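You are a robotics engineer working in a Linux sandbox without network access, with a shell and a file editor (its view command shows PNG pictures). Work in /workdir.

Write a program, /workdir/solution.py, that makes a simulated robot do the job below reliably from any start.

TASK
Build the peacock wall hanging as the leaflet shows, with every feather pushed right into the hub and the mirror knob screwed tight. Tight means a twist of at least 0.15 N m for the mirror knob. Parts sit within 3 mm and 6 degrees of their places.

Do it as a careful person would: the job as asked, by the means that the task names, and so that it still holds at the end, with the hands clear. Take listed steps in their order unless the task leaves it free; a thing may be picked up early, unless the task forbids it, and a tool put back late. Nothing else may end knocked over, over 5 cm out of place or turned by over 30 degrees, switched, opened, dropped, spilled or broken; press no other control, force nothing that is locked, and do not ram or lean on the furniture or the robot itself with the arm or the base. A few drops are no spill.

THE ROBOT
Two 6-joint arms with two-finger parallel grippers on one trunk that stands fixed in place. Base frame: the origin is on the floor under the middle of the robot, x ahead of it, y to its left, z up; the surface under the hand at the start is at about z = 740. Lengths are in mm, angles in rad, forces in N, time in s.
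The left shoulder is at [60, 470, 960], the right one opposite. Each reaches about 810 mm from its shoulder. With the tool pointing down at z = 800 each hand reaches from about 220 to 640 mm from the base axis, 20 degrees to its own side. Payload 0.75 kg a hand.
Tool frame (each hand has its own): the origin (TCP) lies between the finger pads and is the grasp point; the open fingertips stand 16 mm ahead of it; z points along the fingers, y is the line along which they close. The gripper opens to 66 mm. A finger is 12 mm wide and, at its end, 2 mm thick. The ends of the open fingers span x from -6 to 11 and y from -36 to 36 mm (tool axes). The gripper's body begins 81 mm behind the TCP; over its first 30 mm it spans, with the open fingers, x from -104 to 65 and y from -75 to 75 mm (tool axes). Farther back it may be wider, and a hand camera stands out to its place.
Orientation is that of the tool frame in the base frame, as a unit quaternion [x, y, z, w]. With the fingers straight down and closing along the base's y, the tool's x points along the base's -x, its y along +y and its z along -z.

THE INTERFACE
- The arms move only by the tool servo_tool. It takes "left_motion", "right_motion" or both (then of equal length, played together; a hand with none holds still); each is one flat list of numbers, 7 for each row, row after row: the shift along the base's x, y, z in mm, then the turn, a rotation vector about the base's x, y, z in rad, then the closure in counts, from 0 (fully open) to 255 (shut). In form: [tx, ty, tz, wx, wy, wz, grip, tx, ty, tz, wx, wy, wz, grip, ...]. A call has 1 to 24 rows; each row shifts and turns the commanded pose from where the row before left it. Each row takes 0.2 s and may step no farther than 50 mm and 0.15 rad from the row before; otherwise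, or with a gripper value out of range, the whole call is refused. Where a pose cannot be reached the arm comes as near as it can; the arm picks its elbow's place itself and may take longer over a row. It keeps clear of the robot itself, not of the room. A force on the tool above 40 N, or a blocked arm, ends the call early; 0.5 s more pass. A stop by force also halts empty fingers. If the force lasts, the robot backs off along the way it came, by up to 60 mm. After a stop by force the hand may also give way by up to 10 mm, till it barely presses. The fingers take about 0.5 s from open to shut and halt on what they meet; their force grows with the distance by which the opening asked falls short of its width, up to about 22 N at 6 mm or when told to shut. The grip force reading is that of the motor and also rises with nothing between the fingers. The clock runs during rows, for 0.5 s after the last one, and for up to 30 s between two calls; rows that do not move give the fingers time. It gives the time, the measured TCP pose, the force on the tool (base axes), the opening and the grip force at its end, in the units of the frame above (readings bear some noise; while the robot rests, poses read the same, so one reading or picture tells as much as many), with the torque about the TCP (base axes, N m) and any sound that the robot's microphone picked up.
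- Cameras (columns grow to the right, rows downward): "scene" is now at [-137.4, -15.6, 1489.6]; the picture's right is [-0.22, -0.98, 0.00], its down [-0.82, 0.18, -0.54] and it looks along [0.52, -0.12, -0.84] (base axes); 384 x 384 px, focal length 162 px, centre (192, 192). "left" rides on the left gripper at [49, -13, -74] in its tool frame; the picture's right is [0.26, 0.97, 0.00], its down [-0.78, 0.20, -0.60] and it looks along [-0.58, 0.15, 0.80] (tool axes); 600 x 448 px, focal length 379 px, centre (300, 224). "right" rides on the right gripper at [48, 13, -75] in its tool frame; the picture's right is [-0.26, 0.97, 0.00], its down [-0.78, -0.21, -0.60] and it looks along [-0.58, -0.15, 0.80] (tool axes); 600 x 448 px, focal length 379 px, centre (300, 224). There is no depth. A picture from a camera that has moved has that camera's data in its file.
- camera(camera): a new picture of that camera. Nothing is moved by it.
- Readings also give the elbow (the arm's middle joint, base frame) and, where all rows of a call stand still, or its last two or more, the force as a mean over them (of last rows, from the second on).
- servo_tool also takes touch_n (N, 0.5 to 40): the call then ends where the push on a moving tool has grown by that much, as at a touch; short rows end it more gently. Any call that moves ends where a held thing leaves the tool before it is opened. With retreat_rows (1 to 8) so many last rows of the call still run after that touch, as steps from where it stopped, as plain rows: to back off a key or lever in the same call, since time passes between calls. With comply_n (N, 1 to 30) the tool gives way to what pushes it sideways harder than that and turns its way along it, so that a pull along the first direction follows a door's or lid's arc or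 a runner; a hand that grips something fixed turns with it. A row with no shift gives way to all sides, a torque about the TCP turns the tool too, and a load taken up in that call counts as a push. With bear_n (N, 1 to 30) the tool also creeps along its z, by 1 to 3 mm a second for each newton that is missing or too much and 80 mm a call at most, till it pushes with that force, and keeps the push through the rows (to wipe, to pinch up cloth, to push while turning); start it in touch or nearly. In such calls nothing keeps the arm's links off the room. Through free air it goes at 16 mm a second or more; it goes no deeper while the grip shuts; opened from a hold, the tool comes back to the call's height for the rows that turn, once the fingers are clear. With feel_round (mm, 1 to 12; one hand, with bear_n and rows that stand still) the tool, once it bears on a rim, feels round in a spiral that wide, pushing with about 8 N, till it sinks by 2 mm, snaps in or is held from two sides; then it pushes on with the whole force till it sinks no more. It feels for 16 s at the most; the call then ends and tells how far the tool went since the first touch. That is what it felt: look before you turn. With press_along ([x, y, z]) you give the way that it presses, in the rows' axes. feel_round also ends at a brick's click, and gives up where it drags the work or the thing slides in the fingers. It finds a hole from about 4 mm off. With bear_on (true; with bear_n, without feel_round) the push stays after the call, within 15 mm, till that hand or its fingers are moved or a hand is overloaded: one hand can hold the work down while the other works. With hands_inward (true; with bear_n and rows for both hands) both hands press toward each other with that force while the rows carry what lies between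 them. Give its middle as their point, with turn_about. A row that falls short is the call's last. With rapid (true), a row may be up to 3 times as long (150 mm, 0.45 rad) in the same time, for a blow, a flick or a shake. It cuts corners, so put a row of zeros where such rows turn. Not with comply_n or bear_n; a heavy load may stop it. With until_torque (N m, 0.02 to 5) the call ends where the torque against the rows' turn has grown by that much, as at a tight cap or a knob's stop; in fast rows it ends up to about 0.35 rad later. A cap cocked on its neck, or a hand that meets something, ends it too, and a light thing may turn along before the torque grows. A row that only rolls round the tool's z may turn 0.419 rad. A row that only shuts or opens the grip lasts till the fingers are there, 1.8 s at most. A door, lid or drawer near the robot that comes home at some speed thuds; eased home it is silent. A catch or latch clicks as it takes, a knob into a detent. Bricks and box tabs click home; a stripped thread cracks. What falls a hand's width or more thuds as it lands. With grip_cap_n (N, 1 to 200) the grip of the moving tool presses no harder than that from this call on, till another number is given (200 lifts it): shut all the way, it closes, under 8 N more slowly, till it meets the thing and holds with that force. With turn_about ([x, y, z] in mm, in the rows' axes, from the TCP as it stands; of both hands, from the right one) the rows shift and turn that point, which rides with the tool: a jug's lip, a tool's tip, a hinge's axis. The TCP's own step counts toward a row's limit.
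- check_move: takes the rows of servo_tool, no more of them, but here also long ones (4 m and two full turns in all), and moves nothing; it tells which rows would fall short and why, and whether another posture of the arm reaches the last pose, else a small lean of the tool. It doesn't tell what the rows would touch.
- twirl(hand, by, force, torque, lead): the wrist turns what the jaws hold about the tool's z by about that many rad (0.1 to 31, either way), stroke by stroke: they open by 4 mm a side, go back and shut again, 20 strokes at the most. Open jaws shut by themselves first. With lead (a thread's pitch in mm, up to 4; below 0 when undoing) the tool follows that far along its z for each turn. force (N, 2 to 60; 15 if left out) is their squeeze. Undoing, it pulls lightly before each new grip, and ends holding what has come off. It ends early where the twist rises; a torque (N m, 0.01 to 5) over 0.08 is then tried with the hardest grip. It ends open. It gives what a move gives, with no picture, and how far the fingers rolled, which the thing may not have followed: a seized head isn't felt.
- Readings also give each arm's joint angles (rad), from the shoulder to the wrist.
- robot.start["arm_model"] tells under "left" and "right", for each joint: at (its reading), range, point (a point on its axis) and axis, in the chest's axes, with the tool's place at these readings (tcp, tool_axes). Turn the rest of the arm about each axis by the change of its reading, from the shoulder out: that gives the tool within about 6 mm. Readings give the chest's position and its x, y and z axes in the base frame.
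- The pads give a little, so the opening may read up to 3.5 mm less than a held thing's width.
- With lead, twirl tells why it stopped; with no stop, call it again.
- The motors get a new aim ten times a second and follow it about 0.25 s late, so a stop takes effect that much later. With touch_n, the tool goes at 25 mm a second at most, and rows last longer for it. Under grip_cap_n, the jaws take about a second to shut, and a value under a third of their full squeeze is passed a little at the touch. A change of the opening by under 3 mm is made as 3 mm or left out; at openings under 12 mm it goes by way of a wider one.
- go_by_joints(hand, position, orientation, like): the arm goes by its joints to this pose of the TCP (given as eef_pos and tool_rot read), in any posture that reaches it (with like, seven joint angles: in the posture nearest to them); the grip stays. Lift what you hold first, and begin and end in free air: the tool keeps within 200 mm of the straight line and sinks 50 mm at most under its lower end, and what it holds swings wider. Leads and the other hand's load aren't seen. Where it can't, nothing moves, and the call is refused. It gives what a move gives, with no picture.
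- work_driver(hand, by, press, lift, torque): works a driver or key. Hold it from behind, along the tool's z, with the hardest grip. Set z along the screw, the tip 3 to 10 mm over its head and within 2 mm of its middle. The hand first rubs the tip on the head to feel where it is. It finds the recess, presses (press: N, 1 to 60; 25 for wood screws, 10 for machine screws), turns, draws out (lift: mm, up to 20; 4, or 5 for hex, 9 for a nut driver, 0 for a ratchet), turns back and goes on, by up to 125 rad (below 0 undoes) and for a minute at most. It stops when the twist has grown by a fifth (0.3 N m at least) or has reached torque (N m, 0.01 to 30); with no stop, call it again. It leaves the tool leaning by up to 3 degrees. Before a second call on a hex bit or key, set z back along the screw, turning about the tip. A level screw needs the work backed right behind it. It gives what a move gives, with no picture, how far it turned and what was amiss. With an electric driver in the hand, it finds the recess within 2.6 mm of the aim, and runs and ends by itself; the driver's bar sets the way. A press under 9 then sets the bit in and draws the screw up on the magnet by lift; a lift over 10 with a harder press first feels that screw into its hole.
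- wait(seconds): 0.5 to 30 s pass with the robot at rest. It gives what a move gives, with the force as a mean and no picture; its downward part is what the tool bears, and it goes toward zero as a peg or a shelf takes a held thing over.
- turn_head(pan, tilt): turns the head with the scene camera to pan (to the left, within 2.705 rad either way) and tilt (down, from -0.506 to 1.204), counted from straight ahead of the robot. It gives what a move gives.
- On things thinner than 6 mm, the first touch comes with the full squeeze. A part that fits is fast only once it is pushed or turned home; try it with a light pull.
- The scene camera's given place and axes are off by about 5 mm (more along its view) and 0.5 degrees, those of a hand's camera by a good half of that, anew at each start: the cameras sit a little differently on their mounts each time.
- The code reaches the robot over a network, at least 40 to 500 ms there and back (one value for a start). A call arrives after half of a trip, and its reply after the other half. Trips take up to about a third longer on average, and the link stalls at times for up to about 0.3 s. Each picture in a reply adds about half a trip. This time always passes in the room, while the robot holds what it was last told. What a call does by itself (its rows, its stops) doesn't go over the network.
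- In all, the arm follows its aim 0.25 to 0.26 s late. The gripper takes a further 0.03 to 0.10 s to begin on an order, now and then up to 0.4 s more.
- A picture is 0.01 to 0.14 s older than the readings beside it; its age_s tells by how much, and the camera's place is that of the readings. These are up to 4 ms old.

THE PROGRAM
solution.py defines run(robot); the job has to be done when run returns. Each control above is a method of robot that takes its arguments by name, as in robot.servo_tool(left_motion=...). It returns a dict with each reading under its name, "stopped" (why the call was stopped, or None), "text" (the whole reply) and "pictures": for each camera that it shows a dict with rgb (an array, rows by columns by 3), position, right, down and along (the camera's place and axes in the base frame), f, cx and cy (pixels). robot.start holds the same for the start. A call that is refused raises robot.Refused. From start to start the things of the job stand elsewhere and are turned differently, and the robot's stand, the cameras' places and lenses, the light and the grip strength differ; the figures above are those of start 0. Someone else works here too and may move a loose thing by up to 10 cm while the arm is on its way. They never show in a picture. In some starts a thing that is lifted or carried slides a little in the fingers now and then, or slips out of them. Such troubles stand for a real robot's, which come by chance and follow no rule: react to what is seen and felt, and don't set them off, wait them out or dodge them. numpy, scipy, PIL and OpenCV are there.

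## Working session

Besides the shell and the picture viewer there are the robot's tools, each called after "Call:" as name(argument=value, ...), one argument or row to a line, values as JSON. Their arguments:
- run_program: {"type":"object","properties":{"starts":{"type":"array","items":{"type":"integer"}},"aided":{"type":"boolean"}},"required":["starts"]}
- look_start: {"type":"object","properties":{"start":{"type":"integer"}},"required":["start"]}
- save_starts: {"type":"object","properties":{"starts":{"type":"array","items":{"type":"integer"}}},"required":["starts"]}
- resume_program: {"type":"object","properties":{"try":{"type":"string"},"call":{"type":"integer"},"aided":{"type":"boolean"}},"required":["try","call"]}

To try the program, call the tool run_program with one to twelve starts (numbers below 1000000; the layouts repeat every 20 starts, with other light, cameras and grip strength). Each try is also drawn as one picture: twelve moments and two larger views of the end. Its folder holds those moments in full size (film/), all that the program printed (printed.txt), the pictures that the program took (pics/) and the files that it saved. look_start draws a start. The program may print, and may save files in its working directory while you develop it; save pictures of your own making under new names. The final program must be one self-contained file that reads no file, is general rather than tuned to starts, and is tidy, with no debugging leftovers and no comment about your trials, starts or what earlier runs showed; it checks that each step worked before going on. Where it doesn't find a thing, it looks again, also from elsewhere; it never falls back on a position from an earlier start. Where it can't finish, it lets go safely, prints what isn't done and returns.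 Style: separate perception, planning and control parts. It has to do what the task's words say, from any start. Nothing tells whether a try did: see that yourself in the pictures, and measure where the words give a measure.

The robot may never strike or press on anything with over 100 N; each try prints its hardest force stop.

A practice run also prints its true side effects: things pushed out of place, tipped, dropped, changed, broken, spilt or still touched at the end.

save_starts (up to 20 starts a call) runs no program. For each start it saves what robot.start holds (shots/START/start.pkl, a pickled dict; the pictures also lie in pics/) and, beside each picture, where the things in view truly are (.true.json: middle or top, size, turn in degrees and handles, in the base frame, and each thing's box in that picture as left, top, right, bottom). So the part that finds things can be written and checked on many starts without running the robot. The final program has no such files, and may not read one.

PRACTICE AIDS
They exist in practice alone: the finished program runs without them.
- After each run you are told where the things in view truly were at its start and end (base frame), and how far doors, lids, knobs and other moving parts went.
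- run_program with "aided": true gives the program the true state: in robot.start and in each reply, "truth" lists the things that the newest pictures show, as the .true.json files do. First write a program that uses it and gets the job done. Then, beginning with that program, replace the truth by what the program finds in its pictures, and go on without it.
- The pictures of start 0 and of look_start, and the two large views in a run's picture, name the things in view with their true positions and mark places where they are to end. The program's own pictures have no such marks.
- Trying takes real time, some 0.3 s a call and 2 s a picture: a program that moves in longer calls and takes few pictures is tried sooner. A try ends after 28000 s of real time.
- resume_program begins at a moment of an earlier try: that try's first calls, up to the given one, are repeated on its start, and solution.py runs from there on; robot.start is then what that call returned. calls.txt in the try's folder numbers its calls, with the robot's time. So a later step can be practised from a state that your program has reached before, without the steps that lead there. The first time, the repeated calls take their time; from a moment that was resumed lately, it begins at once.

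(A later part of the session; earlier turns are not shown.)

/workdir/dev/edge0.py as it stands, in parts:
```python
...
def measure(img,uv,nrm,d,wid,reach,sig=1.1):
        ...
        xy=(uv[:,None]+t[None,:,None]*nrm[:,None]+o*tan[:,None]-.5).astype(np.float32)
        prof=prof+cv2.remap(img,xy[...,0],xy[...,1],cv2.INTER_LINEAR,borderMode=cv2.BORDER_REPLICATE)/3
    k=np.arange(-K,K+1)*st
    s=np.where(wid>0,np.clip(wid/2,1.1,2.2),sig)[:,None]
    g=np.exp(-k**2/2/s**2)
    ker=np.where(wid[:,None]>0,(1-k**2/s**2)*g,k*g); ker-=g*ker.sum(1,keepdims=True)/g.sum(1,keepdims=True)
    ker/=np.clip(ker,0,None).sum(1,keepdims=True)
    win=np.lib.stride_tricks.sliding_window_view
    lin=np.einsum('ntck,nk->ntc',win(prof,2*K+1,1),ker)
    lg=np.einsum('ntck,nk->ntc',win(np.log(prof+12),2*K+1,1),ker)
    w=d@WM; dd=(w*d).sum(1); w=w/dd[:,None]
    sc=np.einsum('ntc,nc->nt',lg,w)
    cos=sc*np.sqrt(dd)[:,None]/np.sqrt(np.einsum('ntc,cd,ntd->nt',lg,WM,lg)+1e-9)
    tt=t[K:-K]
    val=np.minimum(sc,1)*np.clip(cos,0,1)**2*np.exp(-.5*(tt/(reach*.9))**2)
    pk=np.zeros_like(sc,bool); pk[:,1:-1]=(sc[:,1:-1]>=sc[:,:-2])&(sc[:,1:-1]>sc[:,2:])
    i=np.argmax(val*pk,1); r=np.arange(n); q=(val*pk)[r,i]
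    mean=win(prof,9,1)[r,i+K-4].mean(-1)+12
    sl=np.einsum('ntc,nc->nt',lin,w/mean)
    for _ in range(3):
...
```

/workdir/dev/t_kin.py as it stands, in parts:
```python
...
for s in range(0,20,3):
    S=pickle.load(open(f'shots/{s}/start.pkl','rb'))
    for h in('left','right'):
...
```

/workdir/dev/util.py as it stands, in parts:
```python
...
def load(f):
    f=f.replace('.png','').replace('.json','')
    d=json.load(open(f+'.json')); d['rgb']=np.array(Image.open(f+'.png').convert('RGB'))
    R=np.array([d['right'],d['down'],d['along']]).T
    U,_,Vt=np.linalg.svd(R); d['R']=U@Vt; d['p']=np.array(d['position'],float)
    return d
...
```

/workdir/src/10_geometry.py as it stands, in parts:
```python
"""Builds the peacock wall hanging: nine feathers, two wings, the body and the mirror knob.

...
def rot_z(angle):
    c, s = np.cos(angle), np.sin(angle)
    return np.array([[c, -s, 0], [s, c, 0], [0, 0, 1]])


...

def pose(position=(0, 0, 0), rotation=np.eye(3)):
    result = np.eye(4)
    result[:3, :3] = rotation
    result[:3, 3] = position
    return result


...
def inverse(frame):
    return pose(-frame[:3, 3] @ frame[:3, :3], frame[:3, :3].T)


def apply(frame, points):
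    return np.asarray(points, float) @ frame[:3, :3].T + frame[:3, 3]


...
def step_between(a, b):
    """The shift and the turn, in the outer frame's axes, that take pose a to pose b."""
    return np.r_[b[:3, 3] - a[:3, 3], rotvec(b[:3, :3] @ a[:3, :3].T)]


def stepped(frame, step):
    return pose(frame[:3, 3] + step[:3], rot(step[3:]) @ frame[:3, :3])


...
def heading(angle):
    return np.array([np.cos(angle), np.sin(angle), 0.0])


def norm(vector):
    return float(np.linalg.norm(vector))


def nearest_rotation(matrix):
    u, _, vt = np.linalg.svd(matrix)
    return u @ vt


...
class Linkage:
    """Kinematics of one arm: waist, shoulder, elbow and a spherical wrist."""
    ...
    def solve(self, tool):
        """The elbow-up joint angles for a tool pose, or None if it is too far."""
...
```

```bash
cd /workdir && cat > src/20_models.py <<'EOF'
# ======================================================================================
# Models of the things
# ======================================================================================

COLOURS = dict(
    cream=(225, 210, 170), gold=(185, 145, 50), green=(42, 120, 63), teal=(36, 132, 135),
    purple=(110, 65, 130), pink=(215, 70, 120), yellow=(235, 185, 35), dot=(120, 100, 65),
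    wood=(185, 145, 100), dark=(30, 25, 15), grey=(170, 170, 170), orange=(225, 100, 40),
    blue=(45, 70, 165), white=(230, 230, 225), black=(45, 45, 45), mirror=(130, 120, 115))

TABLE_Z = 740.0
TRAY_FLOOR = 5.0
BOARD_THICKNESS = 8.0
PART_THICKNESS = 10.0
HUB_RADIUS = 51.7
HUB_HEIGHT = 14.6
SLOT_END = 32.0
KNOB_RADIUS = 13.5
KNOB_HEIGHT = 14.0
STUD = np.array([0.0, -12.0])
STUD_TOP = 45.0
DOWEL = np.array([0.0, 22.0])
DOWEL_TOP = 33.0
WING_PEGS = np.array([[22.0, -6.0], [26.0, -26.0]])
PEG_TOP = 23.6

LONG_FEATHER = dict(
    half=[(0, 2.9), (3.1, 3.5), (61.2, 3.5), (70.3, 8.1), (82.2, 13.1), (87.1, 14.6), (91.3, 15.2),
          (95.1, 14.2), (100, 10.8), (104.5, 5.8), (106, 2.2)],
    colour="green", quill=75,
    eye=[("yellow", 90.1, 12.9, 10.8), ("orange", 89.7, 9.2, 7.7), ("blue", 88.6, 6.0, 4.9)])
SHORT_FEATHER = dict(
    half=[(0, 2.6), (2.8, 3.4), (29, 3.4), (37.6, 7.4), (45.1, 10.5), (49.2, 11.7), (52.7, 12),
          (55.7, 11), (59.1, 8.3), (62.6, 4.3), (64, 1.4)],
    colour="teal", quill=39,
    eye=[("yellow", 51.1, 10.5, 8.7), ("pink", 50.7, 7.5, 6.3), ("blue", 49.6, 4.7, 3.8)])
FEATHER_MARK = 20.55
WING_OUTLINE = [
    (5.5, -5.4), (5.6, -12.7), (7, -19.1), (10, -25.9), (13.8, -30.8), (18.4, -33.8), (24.4, -35.9),
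    (33.3, -38.1), (39.1, -39.8), (48.1, -43.5), (53.4, -45), (56.4, -44.6), (57.5, -41.9),
    (56.5, -35.8), (54.2, -27.5), (49.7, -15.7), (45.2, -6.7), (39.5, 1.5), (33.7, 6.6), (28, 9.4),
    (21.2, 11), (15.5, 10.4), (10.8, 7.2), (7, 1.9)]
WING_STROKES = [
    [(30.3, -1.1), (36.9, -7.7), (43.1, -13.9)], [(32.5, -10.2), (40.4, -16.6), (45.7, -21.9)],
    [(34.4, -19.2), (43.3, -24.8), (48, -29.8)], [(36.5, -28.3), (46.3, -33.2), (50.8, -38)]]
BODY_OUTLINE = [
    (-0.2, -42), (4.3, -40.7), (10.1, -36.1), (15.6, -29.3), (18.4, -22.6), (20.1, -14.1), (19.5, -5.3),
    (17, 3.3), (13.7, 10.8), (9.4, 18.2), (9.2, 28.1), (7.9, 35.6), (4.8, 46.9), (5.3, 49.9),
    (9.3, 54.5), (21.5, 56.8), (22.2, 58.8), (10.6, 63), (7.6, 68.2), (2, 71), (-4.2, 70.3),
    (-9.3, 66.1), (-11, 60.6), (-10, 55.5), (-10.9, 45.3), (-9.2, 38), (-6.8, 28.8), (-6.8, 21.5),
    (-12.5, 12.8), (-16.5, 4.4), (-19.4, -5), (-20, -13.6), (-18.6, -21.8), (-15.1, -29.9),
    (-10, -36.3), (-4.7, -40.5)]
BODY_DOTS = [(2.3, -37.7), (6.3, -34.9), (9.7, -31.4), (12.5, -27.4), (14.5, -22.9), (15.8, -18.2),
             (16.4, -13.4), (16.3, -8.5), (15.4, -3.6), (14, 1), (12.2, 5.6), (10.1, 10)]


def ellipse(centre, a, b=None, start=0, end=360, count=24):
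    angles = np.linspace(start, end, count, endpoint=end - start < 360) * DEG
    return np.c_[a * np.cos(angles), (b or a) * np.sin(angles)] + centre


def slot_angle(slot):
    return (10 + 20 * slot) * DEG


class Prism:
    """An upright solid, kept as a map of the distance from its outline."""
    CELL = 0.5
    BORDER = 24

    def __init__(self, outline, bottom, top):
        self.outline, self.bottom, self.top = np.asarray(outline, float), bottom, top
        self.corner = self.outline.min(0) - self.BORDER
        size = np.ceil((np.ptp(self.outline, axis=0) + 2 * self.BORDER) / self.CELL).astype(int)
        inside = np.zeros(size[::-1], np.uint8)
        corners = np.round(((self.outline - self.corner) / self.CELL - 0.5) * 16).astype(np.int32)
        cv2.fillPoly(inside, [corners], 1, shift=4)
        self.map = self.CELL * (cv2.distanceTransform(1 - inside, cv2.DIST_L2, 5)
                                - cv2.distanceTransform(inside, cv2.DIST_L2, 5))

    def distance(self, points):
        """How far points lie outside of the outline, seen from above; below 0 inside."""
        cells = np.clip((points[..., :2] - self.corner) / self.CELL, 0, np.array(self.map.shape[::-1]) - 1)
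        cells = cells.astype(int)
        return self.map[cells[..., 1], cells[..., 0]]


class Shape:
    """What a thing looks like: samples of its edges, coloured patches and solids."""
    EDGE = np.dtype([("point", float, 3), ("tangent", float, 3), ("contrast", float, 3),
                     ("width", float), ("wall", float)])

    def __init__(self, name):
        self.name = name
        self.edges = np.zeros(0, self.EDGE)
        self.patches = []
        self.solids = []

    def add_edges(self, points, tangents, left, right, width=0.0, wall=0.0):
        """Steps from the colour left to right, or with a width, lines of right on left."""
        edges = np.zeros(len(points), self.EDGE)
        edges["point"], edges["width"], edges["wall"] = points, width, wall
        edges["tangent"] = tangents / np.linalg.norm(tangents, axis=-1, keepdims=True)
        edges["contrast"] = np.log(np.add(COLOURS[right], 12.0) / np.add(COLOURS[left], 12.0))
        self.edges = np.r_[self.edges, edges]

    def add_path(self, corners, z, left, right, closed=False, step=2.5, **style):
        corners = np.c_[corners, np.full(len(corners), z)]
        for a, b in list(zip(corners, np.roll(corners, -1, 0)))[:None if closed else -1]:
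            count = max(1, round(norm(b - a) / step))
            self.add_edges(a + np.outer((np.arange(count) + 0.5) / count, b - a), b - a, left, right, **style)

    def add_oval(self, centre, a, b, z, inner, outer, count=16, **style):
        ring = ellipse((0, 0), a, b, count=count)
        tangents = np.c_[-ring[:, 1] * a / b, ring[:, 0] * b / a, np.zeros(count)]
        self.add_edges(np.c_[ring + centre, np.full(count, z)], tangents, inner, outer, **style)
        self.add_patch(ellipse(centre, a, b), z, inner)

    def add_dots(self, centres, z, ground, colour, width):
        for tangent in np.eye(3)[:2]:
            self.add_edges(np.c_[centres, np.full(len(centres), z)], tangent, ground, colour, width=width)

    def add_patch(self, outline, z, colour):
        self.patches.append((colour, np.c_[outline, np.full(len(outline), z)]))

    def add_solid(self, outline, bottom, top):
        self.solids.append((Prism(outline, bottom, top), np.eye(4)))

    def add_slab(self, outline, colour):
        self.add_path(outline, PART_THICKNESS, colour, "grey", closed=True, wall=PART_THICKNESS)
        self.add_patch(outline, PART_THICKNESS, colour)
        self.add_solid(outline, 0, PART_THICKNESS)

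    def joined(self, other, at):
        """This shape with another one fixed to it."""
        result = Shape(self.name)
        edges = other.edges.copy()
        edges["point"], edges["tangent"] = apply(at, edges["point"]), edges["tangent"] @ at[:3, :3].T
        result.edges = np.r_[self.edges, edges]
        result.patches = self.patches + [(colour, apply(at, outline)) for colour, outline in other.patches]
        result.solids = self.solids + [(prism, at @ frame) for prism, frame in other.solids]
        return result

    @property
    def outline(self):
        return self.solids[0][0].outline

    @property
    def height(self):
        return self.solids[0][0].top

    @property
    def middle(self):
        return np.r_[(self.outline.min(0) + self.outline.max(0)) / 2, self.height]


def feather_shape(name, half, colour, quill, eye):
    """Its origin lies under the stem's tip, and x runs to the head."""
    shape, z, half = Shape(name), PART_THICKNESS, np.array(half, float)
    shape.add_slab(np.r_[half * [1, -1], half[::-1]], colour)
    shape.add_path([(FEATHER_MARK, -3), (FEATHER_MARK, 3)], z, colour, "white", step=2, width=1.2)
    shape.add_path([(23, 0), (quill, 0)], z, colour, "yellow", width=1.0)
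    for inner, x, a, b in eye:
        shape.add_oval((x, 0), a, b, z, inner, colour, count=20)
        colour = inner
    return shape


def wing_shape(name, side):
    """Its frame is that of the board when it sits in its place."""
    shape, z, mirror = Shape(name), PART_THICKNESS, np.array([side, 1])
    shape.add_slab((WING_OUTLINE * mirror)[::side], "orange")
    for stroke in WING_STROKES:
        shape.add_path(stroke * mirror, z, "orange", "yellow", width=1.3)
    for peg in WING_PEGS:
        shape.add_oval(peg * mirror, 3.2, 3.2, z, "dark", "orange", count=12)
    return shape


def body_shape():
    """Its frame is that of the board when it sits in its place."""
    shape, z = Shape("body"), PART_THICKNESS
    shape.add_slab(BODY_OUTLINE, "blue")
    for pin in (STUD, DOWEL):
        shape.add_oval(pin, 3.1, 3.1, z, "dark", "blue", count=12)
    shape.add_oval((2.1, 62.1), 3.5, 3.5, z, "white", "blue", count=10)
    shape.add_path([(-7.5, 38.2), (6.9, 40.1)], z, "blue", "yellow", width=2.0)
    shape.add_path([(11.5, 54.6), (11.5, 63.1)], z, "blue", "yellow")
    shape.add_patch([(11.5, 55), (22, 57), (22, 59), (11.5, 62.6)], z, "yellow")
    shape.add_dots(np.r_[BODY_DOTS, np.multiply(BODY_DOTS, [-1, 1])], z, "blue", "teal", 1.8)
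    return shape


def knob_shape():
    shape = Shape("knob")
    shape.add_solid(ellipse((0, 0), KNOB_RADIUS), 0, KNOB_HEIGHT)
    shape.add_oval((0, 0), 12.9, 12.9, KNOB_HEIGHT, "gold", "grey", count=36, wall=KNOB_HEIGHT)
    shape.add_oval((0, 0), 9.5, 9.5, KNOB_HEIGHT, "mirror", "gold", count=48)
    return shape


def board_shape():
    """Its origin is the hub's centre on the board's face, and y runs up the middle of the fan."""
    shape = Shape("board")
    edge = np.r_[ellipse((0, 0), 148, end=180, count=61), [(-148, -50), (-140, -58), (140, -58), (148, -50)]]
    shape.add_solid(edge, -BOARD_THICKNESS, 0)
    shape.add_patch(edge, 0, "cream")
    border = np.r_[[(144.15, -48)], ellipse((0, 0), 144.2, end=180, count=91), [(-144.15, -48)]]
    for line in (border, [(-135, -54.33), (135, -54.33)]):
        shape.add_path(line, 0, "cream", "purple", step=5, width=2.5)
    for side in (1, -1):
        shape.add_patch(ellipse((111.8 * side, -25.9), 16), 0, "pink")
        shape.add_oval((111.8 * side, -25.9), 4.85, 4.85, 0, "yellow", "cream", count=10)
    hub = np.r_[ellipse((0, 0), HUB_RADIUS, end=180, count=46), [(-35.8, -39.8), (35.8, -39.8)]]
    shape.add_solid(hub, 0, HUB_HEIGHT)
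    shape.add_patch(hub, HUB_HEIGHT, "gold")
    shape.add_path(hub[:46], HUB_HEIGHT, "gold", "cream", step=3.5, wall=np.nan)
    shape.add_path(np.roll(hub, -45, 0)[:4], HUB_HEIGHT, "gold", "cream", step=3.5, wall=np.nan)
    for slot in range(9):
        axes, colour = rot_z(slot_angle(slot))[:2, :2].T, "teal" if slot % 2 else "green"
        for line in ([(37.5, -3.43), (50, -3.43)], [(50, 3.43), (37.5, 3.43)], [(36.05, 2.4), (36.05, -2.4)]):
            shape.add_path(line @ axes, HUB_HEIGHT, colour, "gold", step=2)
        shape.add_patch([(36, -3.4), (51.5, -3.4), (51.5, 3.4), (36, 3.4)] @ axes, HUB_HEIGHT, colour)
        shape.add_dots([(57, 0), (63, 0), (69, 0), (75, 0)] @ axes, 0, "cream", "dot", 1.5)
    pins = [(STUD, STUD_TOP), (DOWEL, DOWEL_TOP)]
    for centre, top in pins + [(peg * [side, 1], PEG_TOP) for peg in WING_PEGS for side in (1, -1)]:
        shape.add_solid(ellipse(centre, 3), HUB_HEIGHT, top)
    return shape


def fingertip_shape(opening):
    """The outlines of both fingers' ends as a hand camera sees them, in the tool frame."""
    shape = Shape("fingers")
    lines = [((12.25, 10.1, -4), (8.1, 2.1, 15.75), np.linspace(0, 0.9, 10)),
             ((8.1, 0, 15.75), (-1.55, -0.15, 15.5), np.linspace(0.15, 0.85, 8)),
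             ((-1.55, -0.15, 15.5), (-8.5, 1.76, -4), np.linspace(0.1, 1.2, 10))]
    for side in (1, -1):
        for a, b, shares in lines:
            a, b = (np.add(end, (0, opening / 2 + 0.08, 0)) * (1, side, 1) for end in (a, b))
            shape.add_edges(a + np.outer(shares, b - a), (b - a) * side, "black", "grey")
    return shape


def finger_corners(opening, side, length=80.0):
    """The corners of one finger's hull up to so far behind its tip, in the tool frame."""
    tip = np.array([(8.1, 0, 15.75), (8.1, 2.1, 15.75), (-1.6, 2.1, 15.5), (-1.6, 0, 15.5)])
    taper = np.array([(0.21, 0, -1), (0.21, 0.41, -1), (-0.36, 0.41, -1), (-0.36, 0.09, -1)])
    return (np.r_[tip, tip + taper * length] + (0, opening / 2, 0)) * (1, side, 1)


FINGERTIP = np.array([3.3, 0.0, 15.7])
SHAPES = {shape.name: shape for shape in (
    board_shape(), feather_shape("short feather", **SHORT_FEATHER), feather_shape("long feather", **LONG_FEATHER),
    wing_shape("right wing", 1), wing_shape("left wing", -1), body_shape(), knob_shape())}


EOF
cat > src/30_perception.py <<'EOF'
# ======================================================================================
# Perception
# ======================================================================================

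COLOUR_WEIGHTS = np.eye(3) - 0.85 / 3


class Picture:
    """One camera picture. Points are given in the camera's frame."""

    def __init__(self, data):
        self.rgb = np.asarray(data["rgb"], np.float32)
        self.f, self.centre = data["f"], np.array([data["cx"], data["cy"]])
        axes = nearest_rotation(np.array([data["right"], data["down"], data["along"]]).T)
        self.read_pose = pose(data["position"], axes)
        self.blocked = np.zeros(self.rgb.shape[:2], np.uint8)
        self.solids = []

    def project(self, points):
        return self.centre + self.f * points[..., :2] / np.maximum(points[..., 2:], 1.0)

    def block(self, corners):
        """Marks what lies behind a convex thing near the camera."""
        hull = cv2.convexHull(np.round(self.project(corners)).astype(np.int32))
        cv2.fillConvexPoly(self.blocked, hull, 1)
        cv2.polylines(self.blocked, [hull], True, 1, 13)

    def shows(self, points, solids=()):
        """Which points are in the picture and hidden by nothing that is known."""
        pixels, size = self.project(points), np.array(self.blocked.shape[::-1])
        seen = (points[:, 2] > 15) & np.all((pixels > 4) & (pixels < size - 4), 1)
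        seen[seen] = self.blocked[tuple(pixels[seen].astype(int).T[::-1])] == 0
        for prism, frame in [*self.solids, *solids]:
            back = inverse(frame)
            eye, rays = back[:3, 3], points[seen] @ back[:3, :3].T
            levels = np.linspace(prism.bottom, prism.top, 2 + int((prism.top - prism.bottom) / 5))
            shares = (levels[:, None] - eye[2]) / np.where(np.abs(rays[:, 2]) < 1e-6, 1e-6, rays[:, 2])
            before = (1 - shares) * np.linalg.norm(rays, axis=1)
            near = prism.distance(eye + shares[..., None] * rays) < np.minimum(0.1 * before - 0.4, 1.2)
            seen[seen] = ~np.any(near & (shares > 0) & (before > 1), 0)
        return seen

    def seek_edges(self, pixels, normals, contrast, width, reach):
        """Looks along normals for steps or lines of given colours: their offsets and strengths."""
        half, rows = 12, np.arange(len(pixels))
        offsets = np.arange(-int(2 * reach) - half, int(2 * reach) + half + 1) * 0.5
        profile = 0
        for aside in (-0.8, 0, 0.8):
            at = pixels[:, None] - 0.5 + offsets[:, None] * normals[:, None] + aside * normals[:, None, ::-1] * (-1, 1)
            at = at.astype(np.float32)
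            profile = profile + cv2.remap(self.rgb, at[..., 0], at[..., 1], cv2.INTER_LINEAR,
                                          borderMode=cv2.BORDER_REPLICATE) / 3
        taps = np.arange(-half, half + 1) * 0.5
        sigma = np.clip(width / 2, 1.1, 2.2)[:, None]
        bell = np.exp(-0.5 * (taps / sigma) ** 2)
        kernel = np.where(width[:, None] > 0, 1 - (taps / sigma) ** 2, taps) * bell
        kernel -= bell * kernel.sum(1, keepdims=True) / bell.sum(1, keepdims=True)
        kernel /= np.maximum(kernel, 0).sum(1, keepdims=True)
        windows = np.lib.stride_tricks.sliding_window_view
        plain, ratio = (np.einsum("ntck,nk->ntc", windows(values, len(taps), 1), kernel)
                        for values in (profile, np.log(profile + 12)))
        weights = contrast @ COLOUR_WEIGHTS
        power = (weights * contrast).sum(1, keepdims=True)
        strength = np.einsum("ntc,nc->nt", ratio, weights / power)
        likeness = strength * np.sqrt(power / (((ratio @ COLOUR_WEIGHTS) * ratio).sum(2) + 1e-9))
        offsets = offsets[half:-half]
        merit = np.minimum(strength, 1) * np.clip(likeness, 0, 1) ** 2 * np.exp(-0.6 * (offsets / reach) ** 2)
        merit[:, [0, -1]] = 0
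        merit[:, 1:-1] *= (strength[:, 1:-1] >= strength[:, :-2]) & (strength[:, 1:-1] > strength[:, 2:])
        peak = merit.argmax(1)
        merit = merit[rows, peak]
        level = windows(profile, 9, 1)[rows, peak + half - 4].mean(-1) + 12
        slope = np.einsum("ntc,nc->nt", plain, weights / level)
        for _ in range(4):
            peak = np.clip(peak, 1, len(offsets) - 2)
            a, b, c = slope[rows, peak - 1], slope[rows, peak], slope[rows, peak + 1]
            fine = offsets[peak] + 0.5 * np.clip(0.5 * (a - c) / np.minimum(a - 2 * b + c, -1e-9), -1, 1)
            peak = peak + (c > b) - ((a > b) & (c <= b))
        return fine, merit


def visible_edges(picture, shape, frame):
    """The shape's edge samples that should show; of a wall that faces the camera, its foot."""
    edges = shape.edges.copy()
    outward = np.cross(edges["tangent"], UP)
    facing = ((inverse(frame)[:3, 3] - edges["point"]) * outward).sum(1) > 0
    edges["point"][facing, 2] -= edges["wall"][facing]
    edges = edges[np.isfinite(edges["point"][:, 2])]
    return edges[picture.shows(apply(frame, edges["point"]), [(prism, frame @ at) for prism, at in shape.solids])]


class Fit:
    """Moves a shape until its edges lie on those of a picture.

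    place maps a vector of unknowns to the shape's pose in the camera; cover is their covariance.
    """
    PIXEL_NOISE = 1.5

    def __init__(self, picture, shape, place, cover, guess=None, reaches=(12, 8, 5, 3, 2.5)):
        self.x = np.zeros(len(cover)) if guess is None else np.array(guess, float)
        self.prior = np.linalg.inv(cover)
        self.information = np.zeros_like(cover)
        self.expected = self.matched = 0
        for reach in reaches:
            self.refine(picture, shape, place, reach)
        self.frame = place(self.x)
        self.share = self.matched / max(self.expected, 1)

    def refine(self, picture, shape, place, reach):
        frame = place(self.x)
        edges = visible_edges(picture, shape, frame)
        self.expected, self.matched = len(edges), 0
        if len(edges) < 8:
            return
        points = edges["point"]
        pixels, ahead, aside = (picture.project(apply(frame, points + 0.1 * way))
                                for way in (0, edges["tangent"], np.cross(edges["tangent"], UP)))
        normals = (ahead - pixels)[:, ::-1] * (-1, 1)
        normals /= np.linalg.norm(normals, axis=1, keepdims=True) + 1e-12
        width = np.abs(((aside - pixels) * normals).sum(1)) * 10 * edges["width"]
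        offsets, merit = picture.seek_edges(pixels, normals, edges["contrast"], width, reach)
        found = merit > 0.2
        points, normals, targets = points[found], normals[found], (pixels + offsets[:, None] * normals)[found]

        def misses(x):
            return ((picture.project(apply(place(x), points)) - targets) * normals).sum(1)

        miss = misses(self.x)
        slopes = np.stack([(misses(self.x + 1e-5 * unit) - miss) / 1e-5 for unit in np.eye(len(self.x))], 1)
        for scale in reach * np.array([0.5, 0.35, 0.25, 0.2, 0.17, 0.17]):
            weighted = slopes.T / (1 + (miss / scale) ** 2) / self.PIXEL_NOISE ** 2
            self.information = weighted @ slopes
            self.x -= np.linalg.solve(self.information + self.prior, weighted @ miss + self.prior @ self.x)
            miss = misses(self.x)
        self.matched = int((np.abs(miss) < 1.0).sum())


def colour_map(rgb, colour):
    """How much each pixel looks like the colour, from 0 to 1, whatever its brightness."""
    def tint(values):
        logs = np.log(np.add(values, 12.0))
        return logs - logs.mean(-1, keepdims=True)

    seen, wanted = tint(rgb), tint(COLOURS[colour])
    size = np.linalg.norm(seen, axis=-1) + 1e-6
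    if colour == "cream":
        return np.exp(-0.5 * (np.linalg.norm(seen - wanted, axis=-1) / 0.17) ** 2)
    if colour == "mirror":
        return np.exp(-0.5 * (size / 0.22) ** 2)
    angle = np.arccos(np.clip(seen @ wanted / size / norm(wanted), -1, 1))
    return np.clip((size / norm(wanted) - 0.45) / 0.25, 0, 1) * np.exp(-0.5 * (angle / 0.3) ** 2)


class TopView:
    """A square piece of a picture, redrawn as if seen from above at one height."""
    MATCHED_COLOURS = ("green", "teal", "orange", "blue", "yellow", "pink", "gold", "cream", "mirror")

    def __init__(self, picture, camera, centre, half_size, cell):
        self.cell, self.corner = cell, np.array(centre[:2]) - half_size
        ticks = np.arange(int(2 * half_size / cell)) * cell
        grid = np.stack([*np.meshgrid(ticks + self.corner[0], ticks + self.corner[1])], -1)
        points = apply(inverse(camera), np.c_[grid.reshape(-1, 2), np.full(len(ticks) ** 2, centre[2])])
        self.valid = picture.shows(points).reshape(grid.shape[:2]).astype(np.float32)
        at = (picture.project(points) - 0.5).reshape(grid.shape).astype(np.float32)
        self.rgb = cv2.remap(cv2.GaussianBlur(picture.rgb, (0, 0), 1.0), at[..., 0], at[..., 1], cv2.INTER_LINEAR)
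        self.maps = {}

    def map(self, colour):
        if colour not in self.maps:
            self.maps[colour] = (colour_map(self.rgb, colour) * self.valid).astype(np.float32)
        return self.maps[colour]

    def stencils(self, shape, yaw, radius):
        """Per colour, where the turned shape has it; and a band round the shape's main colour."""
        labels = np.zeros((4 * radius + 2,) * 2, np.uint8)
        colours = [colour for colour in self.MATCHED_COLOURS if colour in dict(shape.patches)]
        for colour, outline in shape.patches:
            corners = ((outline - shape.middle) @ rot_z(yaw).T)[:, :2] * 2 / self.cell + 2 * radius + 0.5
            cv2.fillPoly(labels, [np.round(corners * 16).astype(np.int32)],
                         colours.index(colour) + 1 if colour in colours else 255, shift=4)

        def shrunk(mask):
            return cv2.resize(mask.astype(np.float32), (2 * radius + 1,) * 2, interpolation=cv2.INTER_AREA)

        band = cv2.dilate(labels, np.ones((2 * int(9 / self.cell) + 1,) * 2)) > 0
        return {colour: shrunk(labels == i + 1) for i, colour in enumerate(colours)}, shrunk(band & (labels == 0))

    def search(self, shape, yaws, count):
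        """The best places of a shape as (score, x, y, yaw) of its middle."""
        radius = int((np.linalg.norm(shape.outline - shape.middle[:2], axis=1).max() + 6) / self.cell)

        def under(image, stencil):
            return cv2.filter2D(image, -1, stencil, borderType=cv2.BORDER_CONSTANT)

        scores = []
        for yaw in yaws:
            stencils, band = self.stencils(shape, yaw, radius)
            weights = {colour: max(stencil.sum(), 1.0) ** -0.5 for colour, stencil in stencils.items()}
            whole = sum(stencil * weights[colour] for colour, stencil in stencils.items())
            score = sum(under(self.map(colour), stencil * weights[colour]) for colour, stencil in stencils.items())
            score /= 0.8 * under(self.valid, whole) + 0.2 * whole.sum()
            scores.append(score - 0.7 * under(self.map(shape.patches[0][0]), band / band.sum()))
        best, turn, places = np.max(scores, 0), np.argmax(scores, 0), []
        for _ in range(count):
            row, column = np.unravel_index(best.argmax(), best.shape)
            x, y = self.corner + np.array([column, row]) * self.cell
            places.append((float(best[row, column]), x, y, yaws[turn[row, column]]))
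            cv2.circle(best, (int(column), int(row)), int(18 / self.cell), -9, -1)
        return places


EOF
cat > dev/lib.py <<'EOF'
import pickle,sys,json,glob,time
from PIL import Image
for _f in sorted(glob.glob('src/*.py')): exec(compile(open(_f).read(),_f,'exec'))
np.set_printoptions(precision=2, suppress=True, linewidth=190)
def loadpic(f):
    f=f.replace('.png','').replace('.json','')
    d=json.load(open(f+'.json')); d['rgb']=np.array(Image.open(f+'.png').convert('RGB')); return d
def save(im,f='v/m.png'): Image.fromarray(np.ascontiguousarray(np.clip(im,0,255).astype(np.uint8))).save(f)
def start_of(s): return pickle.load(open(f'shots/{s}/start.pkl','rb'))
def draw(pic,items,s=1,mask=True):
    im=pic.rgb.copy()
    if mask:
        e=cv2.morphologyEx(pic.blocked,cv2.MORPH_GRADIENT,np.ones((2,2)))>0; im[e]=(0,255,255)
    im=cv2.resize(im,None,fx=s,fy=s,interpolation=cv2.INTER_CUBIC).clip(0,255).astype(np.uint8)
    for shape,frame in items:
        e=visible_edges(pic,shape,frame)
        for uv in pic.project(apply(frame,e['point'])): cv2.circle(im,tuple((uv*s*16-8).astype(int)),int(10+4*s),(255,0,255),-1,cv2.LINE_AA,4)
    return im
def tile(ims,c):
    ims=list(ims); h=max(i.shape[0] for i in ims); w=max(i.shape[1] for i in ims)
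    ims=[np.pad(i,((0,h-i.shape[0]),(0,w-i.shape[1]),(0,0))) for i in ims]
    while len(ims)%c: ims.append(np.zeros_like(ims[0]))
    return np.vstack([np.hstack(ims[i:i+c]) for i in range(0,len(ims),c)])
def truth_pose(t,name=None):
    n={'peacock board':'board','peacock body':'body','mirror knob':'knob'}.get(t['name'],t['name'])
    if n=='peacock wing': n=name or 'right wing'
    if n not in SHAPES: return None,None
    sh=SHAPES[n]; R=rot_z(t['yaw']*DEG); c=np.array(t['centre'],float)-R@np.r_[sh.middle[:2],0]; c[2]=t['foot_top_z'][0]+(8 if n=='board' else 0)
    return n,pose(c,R)
EOF
cat > dev/t_fing.py <<'EOF'
exec(open('dev/lib.py').read())
ims=[]
def mount_of(S,h):
    pic=Picture(S['pictures'][h]); m=S['arm_model'][h]
    T=pose(S[h+'_eef_pos'],nearest_rotation(np.array(m['tool_axes']).T)); M=inverse(T)@pic.read_pose
    f=Fit(pic,fingertip_shape(66),lambda x:inverse(stepped(M,x)),np.diag([3,3,3,.004,.004,.004])**2*9,reaches=(36,28,20,12,8,5,3,2.5))
    return pic,M,f
for s in range(20):
    S=start_of(s)
    for h in('left','right'):
        pic,M,f=mount_of(S,h); print(s,h,f.matched,f.expected,f.x[:3],f.x[3:]/DEG, M[:3,3])
S=start_of(0); _,M,f=mount_of(S,'left')
for n,w in(('059',66),('062',33),('065',9.9),('067',0)):
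    pic=Picture(loadpic(f'runs/007_start0/pics/{n}_left'))
    for sd in(1,-1): pic.block(apply(f.frame,finger_corners(w,sd)))
    ims.append(draw(pic,[]))
save(tile(ims,2))
EOF
python3 dev/t_fing.py
```

```text
0 left 55 56 [-1.2   1.19 -5.21] [ 0.03  0.04 -0.24] [ 48.71 -13.54 -74.62]
0 right 53 56 [-0.88  0.04  1.9 ] [ 0.14  0.06 -0.11] [ 47.93  11.63 -75.08]
1 left 53 56 [-0.83  3.54  4.03] [ 0.02 -0.1  -0.23] [ 47.31 -13.24 -74.85]
1 right 53 56 [-1.69  2.02  2.09] [-0.08 -0.07  0.12] [ 47.26  11.93 -75.28]
2 left 54 56 [ 1.8  -0.17 -4.76] [ 0.08  0.08 -0.11] [ 47.96 -13.24 -74.83]
2 right 56 56 [1.04 2.53 3.94] [-0.06  0.14  0.06] [ 48.37  11.48 -75.13]
3 left 55 56 [-3.21 -1.97  2.96] [ 0.01 -0.02  0.04] [ 48.34 -12.17 -74.83]
3 right 53 56 [ 2.02 -1.85 -0.72] [-0.06  0.08 -0.02] [ 48.75  13.67 -74.93]
4 left 54 56 [ 2.41 -1.25 -6.45] [ 0.05 -0.07 -0.25] [ 47.96 -12.09 -75.08]
4 right 56 56 [-1.74  0.49  2.68] [ 0.04 -0.04 -0.03] [ 47.83  14.11 -75.02]
5 left 56 56 [ 0.08  2.33 -0.06] [ 0.06  0.01 -0.21] [ 47.77 -13.07 -75.08]
5 right 53 56 [ 2.21  4.49 -2.93] [-0.11  0.03  0.15] [ 47.53  11.95 -74.89]
6 left 50 56 [-3.13 -0.33  2.24] [-0.13  0.    0.12] [ 47.42 -12.48 -75.25]
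6 right 55 56 [-0.7   0.5  -1.03] [-0.03  0.13  0.13] [ 47.17  12.74 -75.28]
7 left 50 56 [-0.6   1.61 -2.93] [ 0.1  -0.16 -0.18] [ 47.73 -12.83 -74.78]
7 right 55 56 [ 1.21  1.8  -1.95] [0.   0.06 0.05] [ 47.08  12.89 -74.65]
8 left 56 56 [-0.26  0.58  1.2 ] [ 0.17  0.05 -0.25] [ 47.98 -12.16 -74.88]
8 right 53 56 [ 0.91 -1.9   2.95] [ 0.1   0.22 -0.12] [ 47.65  13.67 -74.8 ]
9 left 55 56 [ 2.19 -1.75 -3.75] [-0.04 -0.06 -0.02] [ 48.35 -13.65 -74.89]
9 right 53 56 [-2.7  -2.21  3.38] [ 0.02 -0.08 -0.1 ] [ 48.59  11.72 -74.71]
10 left 56 56 [-3.1   0.69 -1.37] [-0.18 -0.22  0.07] [ 48.2  -13.21 -75.29]
10 right 54 56 [-1.84  0.58  3.18] [0.09 0.04 0.14] [ 48.41  11.64 -74.76]
11 left 56 56 [ 2.93  4.58 -2.65] [-0.07 -0.07 -0.14] [ 48.91 -12.56 -74.87]
11 right 51 56 [-1.79 -0.87 -1.43] [-0.06 -0.02  0.03] [ 49.02  13.51 -75.01]
12 left 48 56 [ 0.32 -1.24 -0.87] [-0.2   0.04  0.21] [ 48.74 -12.9  -74.91]
12 right 53 56 [-5.57  2.3   7.87] [-0.08 -0.01  0.16] [ 49.1   12.38 -74.83]
13 left 55 56 [ 4.   -2.12 -1.47] [ 0.09 -0.06 -0.04] [ 47.82 -12.16 -74.99]
13 right 52 56 [-2.24 -1.98 -0.33] [-0.   -0.18  0.57] [ 47.08  13.62 -75.04]
14 left 54 56 [-0.   -2.67 -0.64] [ 0.13  0.05 -0.27] [ 49.07 -12.46 -75.07]
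14 right 53 56 [ 2.47 -1.21 -4.16] [ 0.05 -0.   -0.13] [ 49.22  13.42 -74.86]
15 left 56 56 [-0.62  2.78  3.17] [-0.16  0.16  0.06] [ 47.92 -13.45 -75.17]
15 right 52 56 [-1.61  1.74  3.92] [-0.13  0.    0.11] [ 48.36  11.6  -74.85]
16 left 56 56 [ 4.09  3.25 -1.95] [-0.23  0.06  0.19] [ 47.37 -13.23 -74.99]
16 right 49 56 [ 0.96  0.86 -1.36] [0.04 0.02 0.13] [ 46.87  12.   -75.09]
17 left 55 56 [-0.28  2.93  2.16] [ 0.   -0.   -0.27] [ 47.34 -12.42 -75.01]
17 right 51 56 [ 0.8  -0.39  2.2 ] [-0.17  0.02  0.33] [ 46.61  13.05 -75.17]
18 left 56 56 [ 2.5   0.62 -0.74] [-0.07  0.12  0.1 ] [ 47.43 -12.85 -75.06]
18 right 56 56 [ 2.28  0.13 -0.27] [-0.11 -0.06  0.3 ] [ 47.31  12.21 -74.97]
19 left 55 56 [ 0.23  2.63 -0.84] [-0.03  0.01 -0.18] [ 47.47 -12.99 -74.89]
19 right 50 56 [-3.02  1.14 -0.92] [-0.11 -0.08  0.01] [ 47.4   12.16 -75.02]
```

View /workdir/v/m.png

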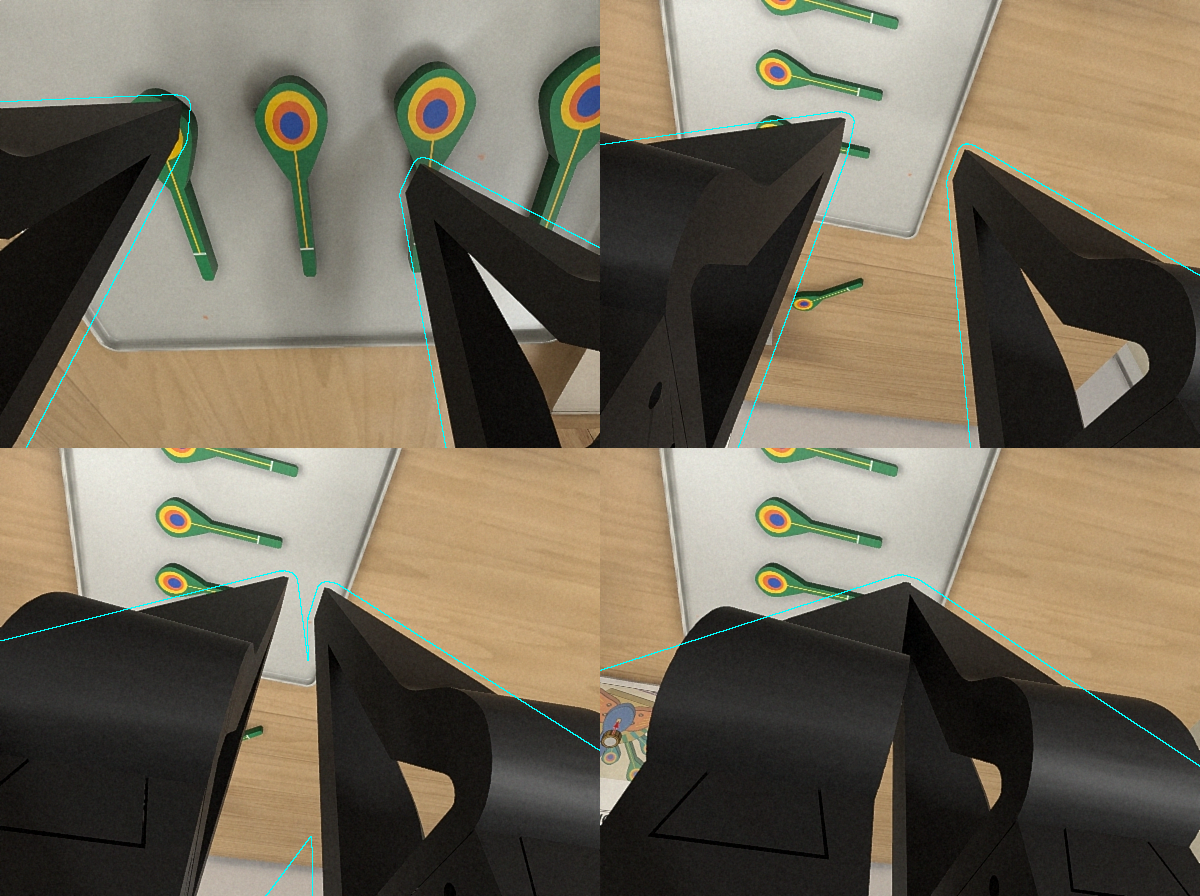

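```bash
cd /workdir && cat > exp/ctl0.py <<'EOF'
import pickle
np.set_printoptions(precision=2, suppress=True, linewidth=190)
DOWN = np.diag([-1.0, 1.0, -1.0])
LOG=[]
def downward(position, yaw): return pose(position, rot_z(yaw) @ DOWN)
def feasible(L,q):
    return q is not None and np.all(q>L.limits[:,0]+.06) and np.all(q<L.limits[:,1]-.06) and q[2]>.45 and q[4]>.3 and abs(q[3])<1.5
def truth_pose(t,name=None):
    n={'peacock board':'board','peacock body':'body','mirror knob':'knob'}.get(t['name'],t['name'])
    if n=='peacock wing': n=name or 'right wing'
    if n not in SHAPES: return None,None
    sh=SHAPES[n]; R=rot_z(t['yaw']*DEG); c=np.array(t['centre'],float)-R@np.r_[sh.middle[:2],0]; c[2]=t['foot_top_z'][0]+(8 if n=='board' else 0)
    return n,pose(c,R)
class Arm0:
    PLAY=np.array([5.7,13,7,4,3.5,6])*1e-3; SAG=np.array([0,0,-19.5,0,0,0])*1e-3
    def __init__(s,robot,side):
        s.robot,s.side=robot,side; s.linkage=Linkage(robot.start,side); s.read(robot.start); s.aim=s.q.copy(); s.grip=0
    def read(s,r):
        s.reply=r; s.tool=pose(r[s.side+'_eef_pos'],Rotation.from_quat(r[s.side+'_tool_rot']).as_matrix()); s.q=s.linkage.solve(s.tool)
    def send(s,aims,**o):
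        rows=[]
        for a in aims:
            F=s.linkage.forward; n=1
            while True:
                T=[F(s.aim+(a-s.aim)*i/n) for i in range(n+1)]; st=[step_between(x,y) for x,y in zip(T,T[1:])]
                if all(norm(x[:3])<48 and norm(x[3:])<.145 for x in st): break
                n+=1
            rows+=[[*x,s.grip] for x in st]; s.aim=np.array(a)
        for i in range(0,len(rows),24):
            r=s.robot.servo_tool(**{s.side+'_motion':[float(v) for x in rows[i:i+24] for v in x]},**o); s.read(r)
            if r['stopped'] or 'out of reach' in r['text']: print('STOP',r['stopped'],r['text'][:300])
    def go(s,q,hold=1):
        q0=s.q; way=np.sign(q-q0)*(np.abs(q-q0)>2e-4); edge=q+s.SAG+way*s.PLAY
        s.send([edge]*(1+hold)+[q+s.SAG])
        LOG.append(dict(kind='go',side=s.side,q0=q0,target=q,q=s.q,edge=edge,way=way,hold=hold,F=s.reply[s.side+'_ft_force'],t=s.reply['time']))
    def pic(s,tag=''):
        d=s.robot.camera(camera=s.side)['pictures'][s.side]
        LOG.append(dict(kind='pic',side=s.side,q=s.q,tag=tag,data=d)); return d
EOF
cat > exp/a.py <<'EOF'
def run(robot):
    rng=np.random.default_rng(1)
    B=[truth_pose(t)[1] for t in robot.start['truth'] if t['name']=='peacock board'][0]
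    arms={h:Arm0(robot,h) for h in('left','right')}
    for h,a in arms.items(): a.go(a.linkage.solve(downward((280,400*(1 if h=='left' else -1),980),0)))
    for h,a in arms.items():
        park=a.q.copy(); n=0
        while n<14:
            yaw=rng.uniform(-np.pi,np.pi); z=rng.uniform(815,900); c=B[:3,3]+B[:3,1]*30
            p=c-heading(yaw)*(z-760)*.6+rng.normal(size=3)*35; p[2]=z
            T=pose(p,rot(rng.normal(size=3)*[.15,.15,0])@rot_z(yaw)@DOWN); q=a.linkage.solve(T)
            if not feasible(a.linkage,q) or p[0]>480 or T[2,2]>-.94: continue
            n+=1; a.go(q); a.pic('pose')
            if n in(3,8):
                for sg in(1,1,-1,-1,1):
                    a.go(a.q+sg*np.array([10,8,-10,10,10,20])*1e-3,hold=1+(n==8)); a.pic('back')
        a.go(park)
    pickle.dump((robot.start,B,LOG),open('log.pkl','wb'))
EOF
cat src/10*.py src/20*.py src/30*.py exp/ctl0.py exp/a.py > solution.py; python3 -c "
import pickle;S=pickle.load(open('shots/0/start.pkl','rb'));print(S.keys())"
```

```text
dict_keys(['stopped', 'text', 'time', 'left_eef_pos', 'left_tool_rot', 'left_ft_force', 'left_wrist_torque', 'left_gripper_width', 'left_gripper_force', 'left_joint angles', 'left_elbow', 'right_eef_pos', 'right_tool_rot', 'right_ft_force', 'right_wrist_torque', 'right_gripper_width', 'right_gripper_force', 'right_joint angles', 'right_elbow', 'chest position', 'chest axes', 'head pan, tilt', 'pictures', 'arm_model'])
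```

Call:
run_program(
  starts=[0,2,11],
  aided=true,
)

```text
start 0: the program ran to its end; ended at 140 s after 103 calls; force stops 0; side effects: none; picture: runs/008_start0/film.png
truly, at the start (base frame, mm): peacock board middle [408.0, -76.0, 766.0], turned 9.0 degrees; long feather middle [252.0, 247.0, 750.0], turned -91.0 degrees; short feather middle [286.0, -267.0, 750.0], turned 167.0 degrees; long feather middle [310.0, 247.0, 750.0], turned -91.0 degrees; short feather middle [300.0, -322.0, 750.0], turned 0.0 degrees; long feather middle [368.0, 246.0, 750.0], turned -91.0 degrees; short feather middle [300.0, -378.0, 750.0], turned 0.0 degrees; long feather middle [426.0, 245.0, 750.0], turned -91.0 degrees; short feather middle [300.0, -434.0, 750.0], turned 0.0 degrees; long feather middle [645.0, 282.0, 745.0], turned -51.0 degrees; peacock wing middle [411.0, -301.0, 750.0], turned -90.0 degrees; peacock wing middle [499.0, -303.0, 750.0], turned -90.0 degrees; peacock body middle [477.0, -417.0, 750.0], turned -90.0 degrees; mirror knob middle [374.0, -416.0, 752.0], turned -90.0 degrees; long feather tray middle [368.0, 246.0, 746.0], turned -91.0 degrees; peacock piece tray middle [400.0, -350.0, 746.0], turned -90.0 degrees
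truly, at the end (base frame, mm): peacock board middle [408.0, -76.0, 766.0], turned 9.0 degrees; long feather middle [252.0, 247.0, 750.0], turned -91.0 degrees; long feather middle [310.0, 247.0, 750.0], turned -91.0 degrees; short feather middle [300.0, -322.0, 750.0], turned 0.0 degrees; long feather middle [368.0, 246.0, 750.0], turned -91.0 degrees; short feather middle [300.0, -378.0, 750.0], turned 0.0 degrees; long feather middle [426.0, 245.0, 750.0], turned -91.0 degrees; short feather middle [300.0, -434.0, 750.0], turned 0.0 degrees; long feather middle [645.0, 282.0, 745.0], turned -51.0 degrees; peacock wing middle [411.0, -301.0, 750.0], turned -90.0 degrees; peacock wing middle [499.0, -303.0, 750.0], turned -90.0 degrees; peacock body middle [477.0, -417.0, 750.0], turned -90.0 degrees; mirror knob middle [374.0, -416.0, 752.0], turned -90.0 degrees; peacock piece tray middle [400.0, -350.0, 746.0], turned -90.0 degrees; long feather tray middle [368.0, 246.0, 746.0], turned -91.0 degrees

start 2: the program ran to its end; ended at 145 s after 103 calls; force stops 0; side effects: none; picture: runs/008_start2/film.png
truly, at the start (base frame, mm): peacock board middle [412.0, 76.0, 766.0], turned -15.0 degrees; long feather middle [276.0, 454.0, 750.0], turned -103.0 degrees; short feather middle [309.0, -177.0, 750.0], turned -56.0 degrees; long feather middle [333.0, 441.0, 750.0], turned -103.0 degrees; short feather middle [286.0, -234.0, 750.0], turned -7.0 degrees; long feather middle [389.0, 428.0, 750.0], turned -103.0 degrees; short feather middle [279.0, -290.0, 750.0], turned -7.0 degrees; long feather middle [446.0, 415.0, 750.0], turned -103.0 degrees; short feather middle [272.0, -345.0, 750.0], turned -7.0 degrees; long feather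 middle [502.0, 401.0, 750.0], turned -103.0 degrees; peacock wing middle [400.0, -206.0, 750.0], turned 151.0 degrees; peacock wing middle [488.0, -204.0, 750.0], turned 139.0 degrees; peacock body middle [449.0, -351.0, 750.0], turned -97.0 degrees; mirror knob middle [348.0, -337.0, 752.0], turned -97.0 degrees; peacock piece tray middle [382.0, -274.0, 746.0], turned -97.0 degrees; long feather tray middle [389.0, 428.0, 746.0], turned -103.0 degrees
truly, at the end (base frame, mm): peacock board middle [412.0, 76.0, 766.0], turned -15.0 degrees; long feather middle [276.0, 454.0, 750.0], turned -103.0 degrees; short feather middle [309.0, -177.0, 750.0], turned -56.0 degrees; long feather middle [333.0, 441.0, 750.0], turned -103.0 degrees; short feather middle [286.0, -234.0, 750.0], turned -7.0 degrees; long feather middle [389.0, 428.0, 750.0], turned -103.0 degrees; short feather middle [279.0, -290.0, 750.0], turned -7.0 degrees; long feather middle [446.0, 415.0, 750.0], turned -103.0 degrees; short feather middle [272.0, -345.0, 750.0], turned -7.0 degrees; long feather middle [502.0, 401.0, 750.0], turned -103.0 degrees; peacock wing middle [400.0, -206.0, 750.0], turned 151.0 degrees; peacock wing middle [488.0, -204.0, 750.0], turned 139.0 degrees; peacock body middle [449.0, -351.0, 750.0], turned -97.0 degrees; mirror knob middle [348.0, -337.0, 752.0], turned -97.0 degrees; long feather tray middle [389.0, 428.0, 746.0], turned -103.0 degrees; peacock piece tray middle [382.0, -274.0, 746.0], turned -97.0 degrees

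start 11: the program ran to its end; ended at 117 s after 100 calls; force stops 0; side effects: none; picture: runs/008_start11/film.png
truly, at the start (base frame, mm): peacock board middle [472.0, 29.0, 766.0], turned -95.0 degrees; long feather middle [339.0, 379.0, 750.0], turned -100.0 degrees; short feather middle [331.0, -205.0, 750.0], turned -176.0 degrees; long feather middle [397.0, 369.0, 750.0], turned -100.0 degrees; short feather middle [350.0, -272.0, 750.0], turned 0.0 degrees; long feather middle [454.0, 359.0, 750.0], turned -100.0 degrees; short feather middle [350.0, -328.0, 750.0], turned 0.0 degrees; long feather middle [511.0, 348.0, 750.0], turned -100.0 degrees; short feather middle [350.0, -384.0, 750.0], turned 0.0 degrees; long feather middle [568.0, 338.0, 750.0], turned -100.0 degrees; peacock wing middle [448.0, -222.0, 750.0], turned -1.0 degrees; peacock wing middle [533.0, -281.0, 750.0], turned -32.0 degrees; peacock body middle [527.0, -367.0, 750.0], turned -90.0 degrees; mirror knob middle [424.0, -366.0, 752.0], turned -90.0 degrees; peacock piece tray middle [450.0, -300.0, 746.0], turned -90.0 degrees; long feather tray middle [454.0, 358.0, 746.0], turned -100.0 degrees
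truly, at the end (base frame, mm): peacock board middle [472.0, 29.0, 766.0], turned -95.0 degrees; long feather middle [339.0, 379.0, 750.0], turned -100.0 degrees; short feather middle [331.0, -205.0, 750.0], turned -176.0 degrees; long feather middle [397.0, 369.0, 750.0], turned -100.0 degrees; short feather middle [350.0, -272.0, 750.0], turned 0.0 degrees; long feather middle [454.0, 359.0, 750.0], turned -100.0 degrees; short feather middle [350.0, -328.0, 750.0], turned 0.0 degrees; long feather middle [511.0, 348.0, 750.0], turned -100.0 degrees; short feather middle [350.0, -384.0, 750.0], turned 0.0 degrees; long feather middle [568.0, 338.0, 750.0], turned -100.0 degrees; peacock wing middle [448.0, -222.0, 750.0], turned -1.0 degrees; peacock wing middle [533.0, -281.0, 750.0], turned -32.0 degrees; peacock body middle [527.0, -367.0, 750.0], turned -90.0 degrees; mirror knob middle [424.0, -366.0, 752.0], turned -90.0 degrees; long feather tray middle [454.0, 358.0, 746.0], turned -100.0 degrees; peacock piece tray middle [450.0, -300.0, 746.0], turned -90.0 degrees
```

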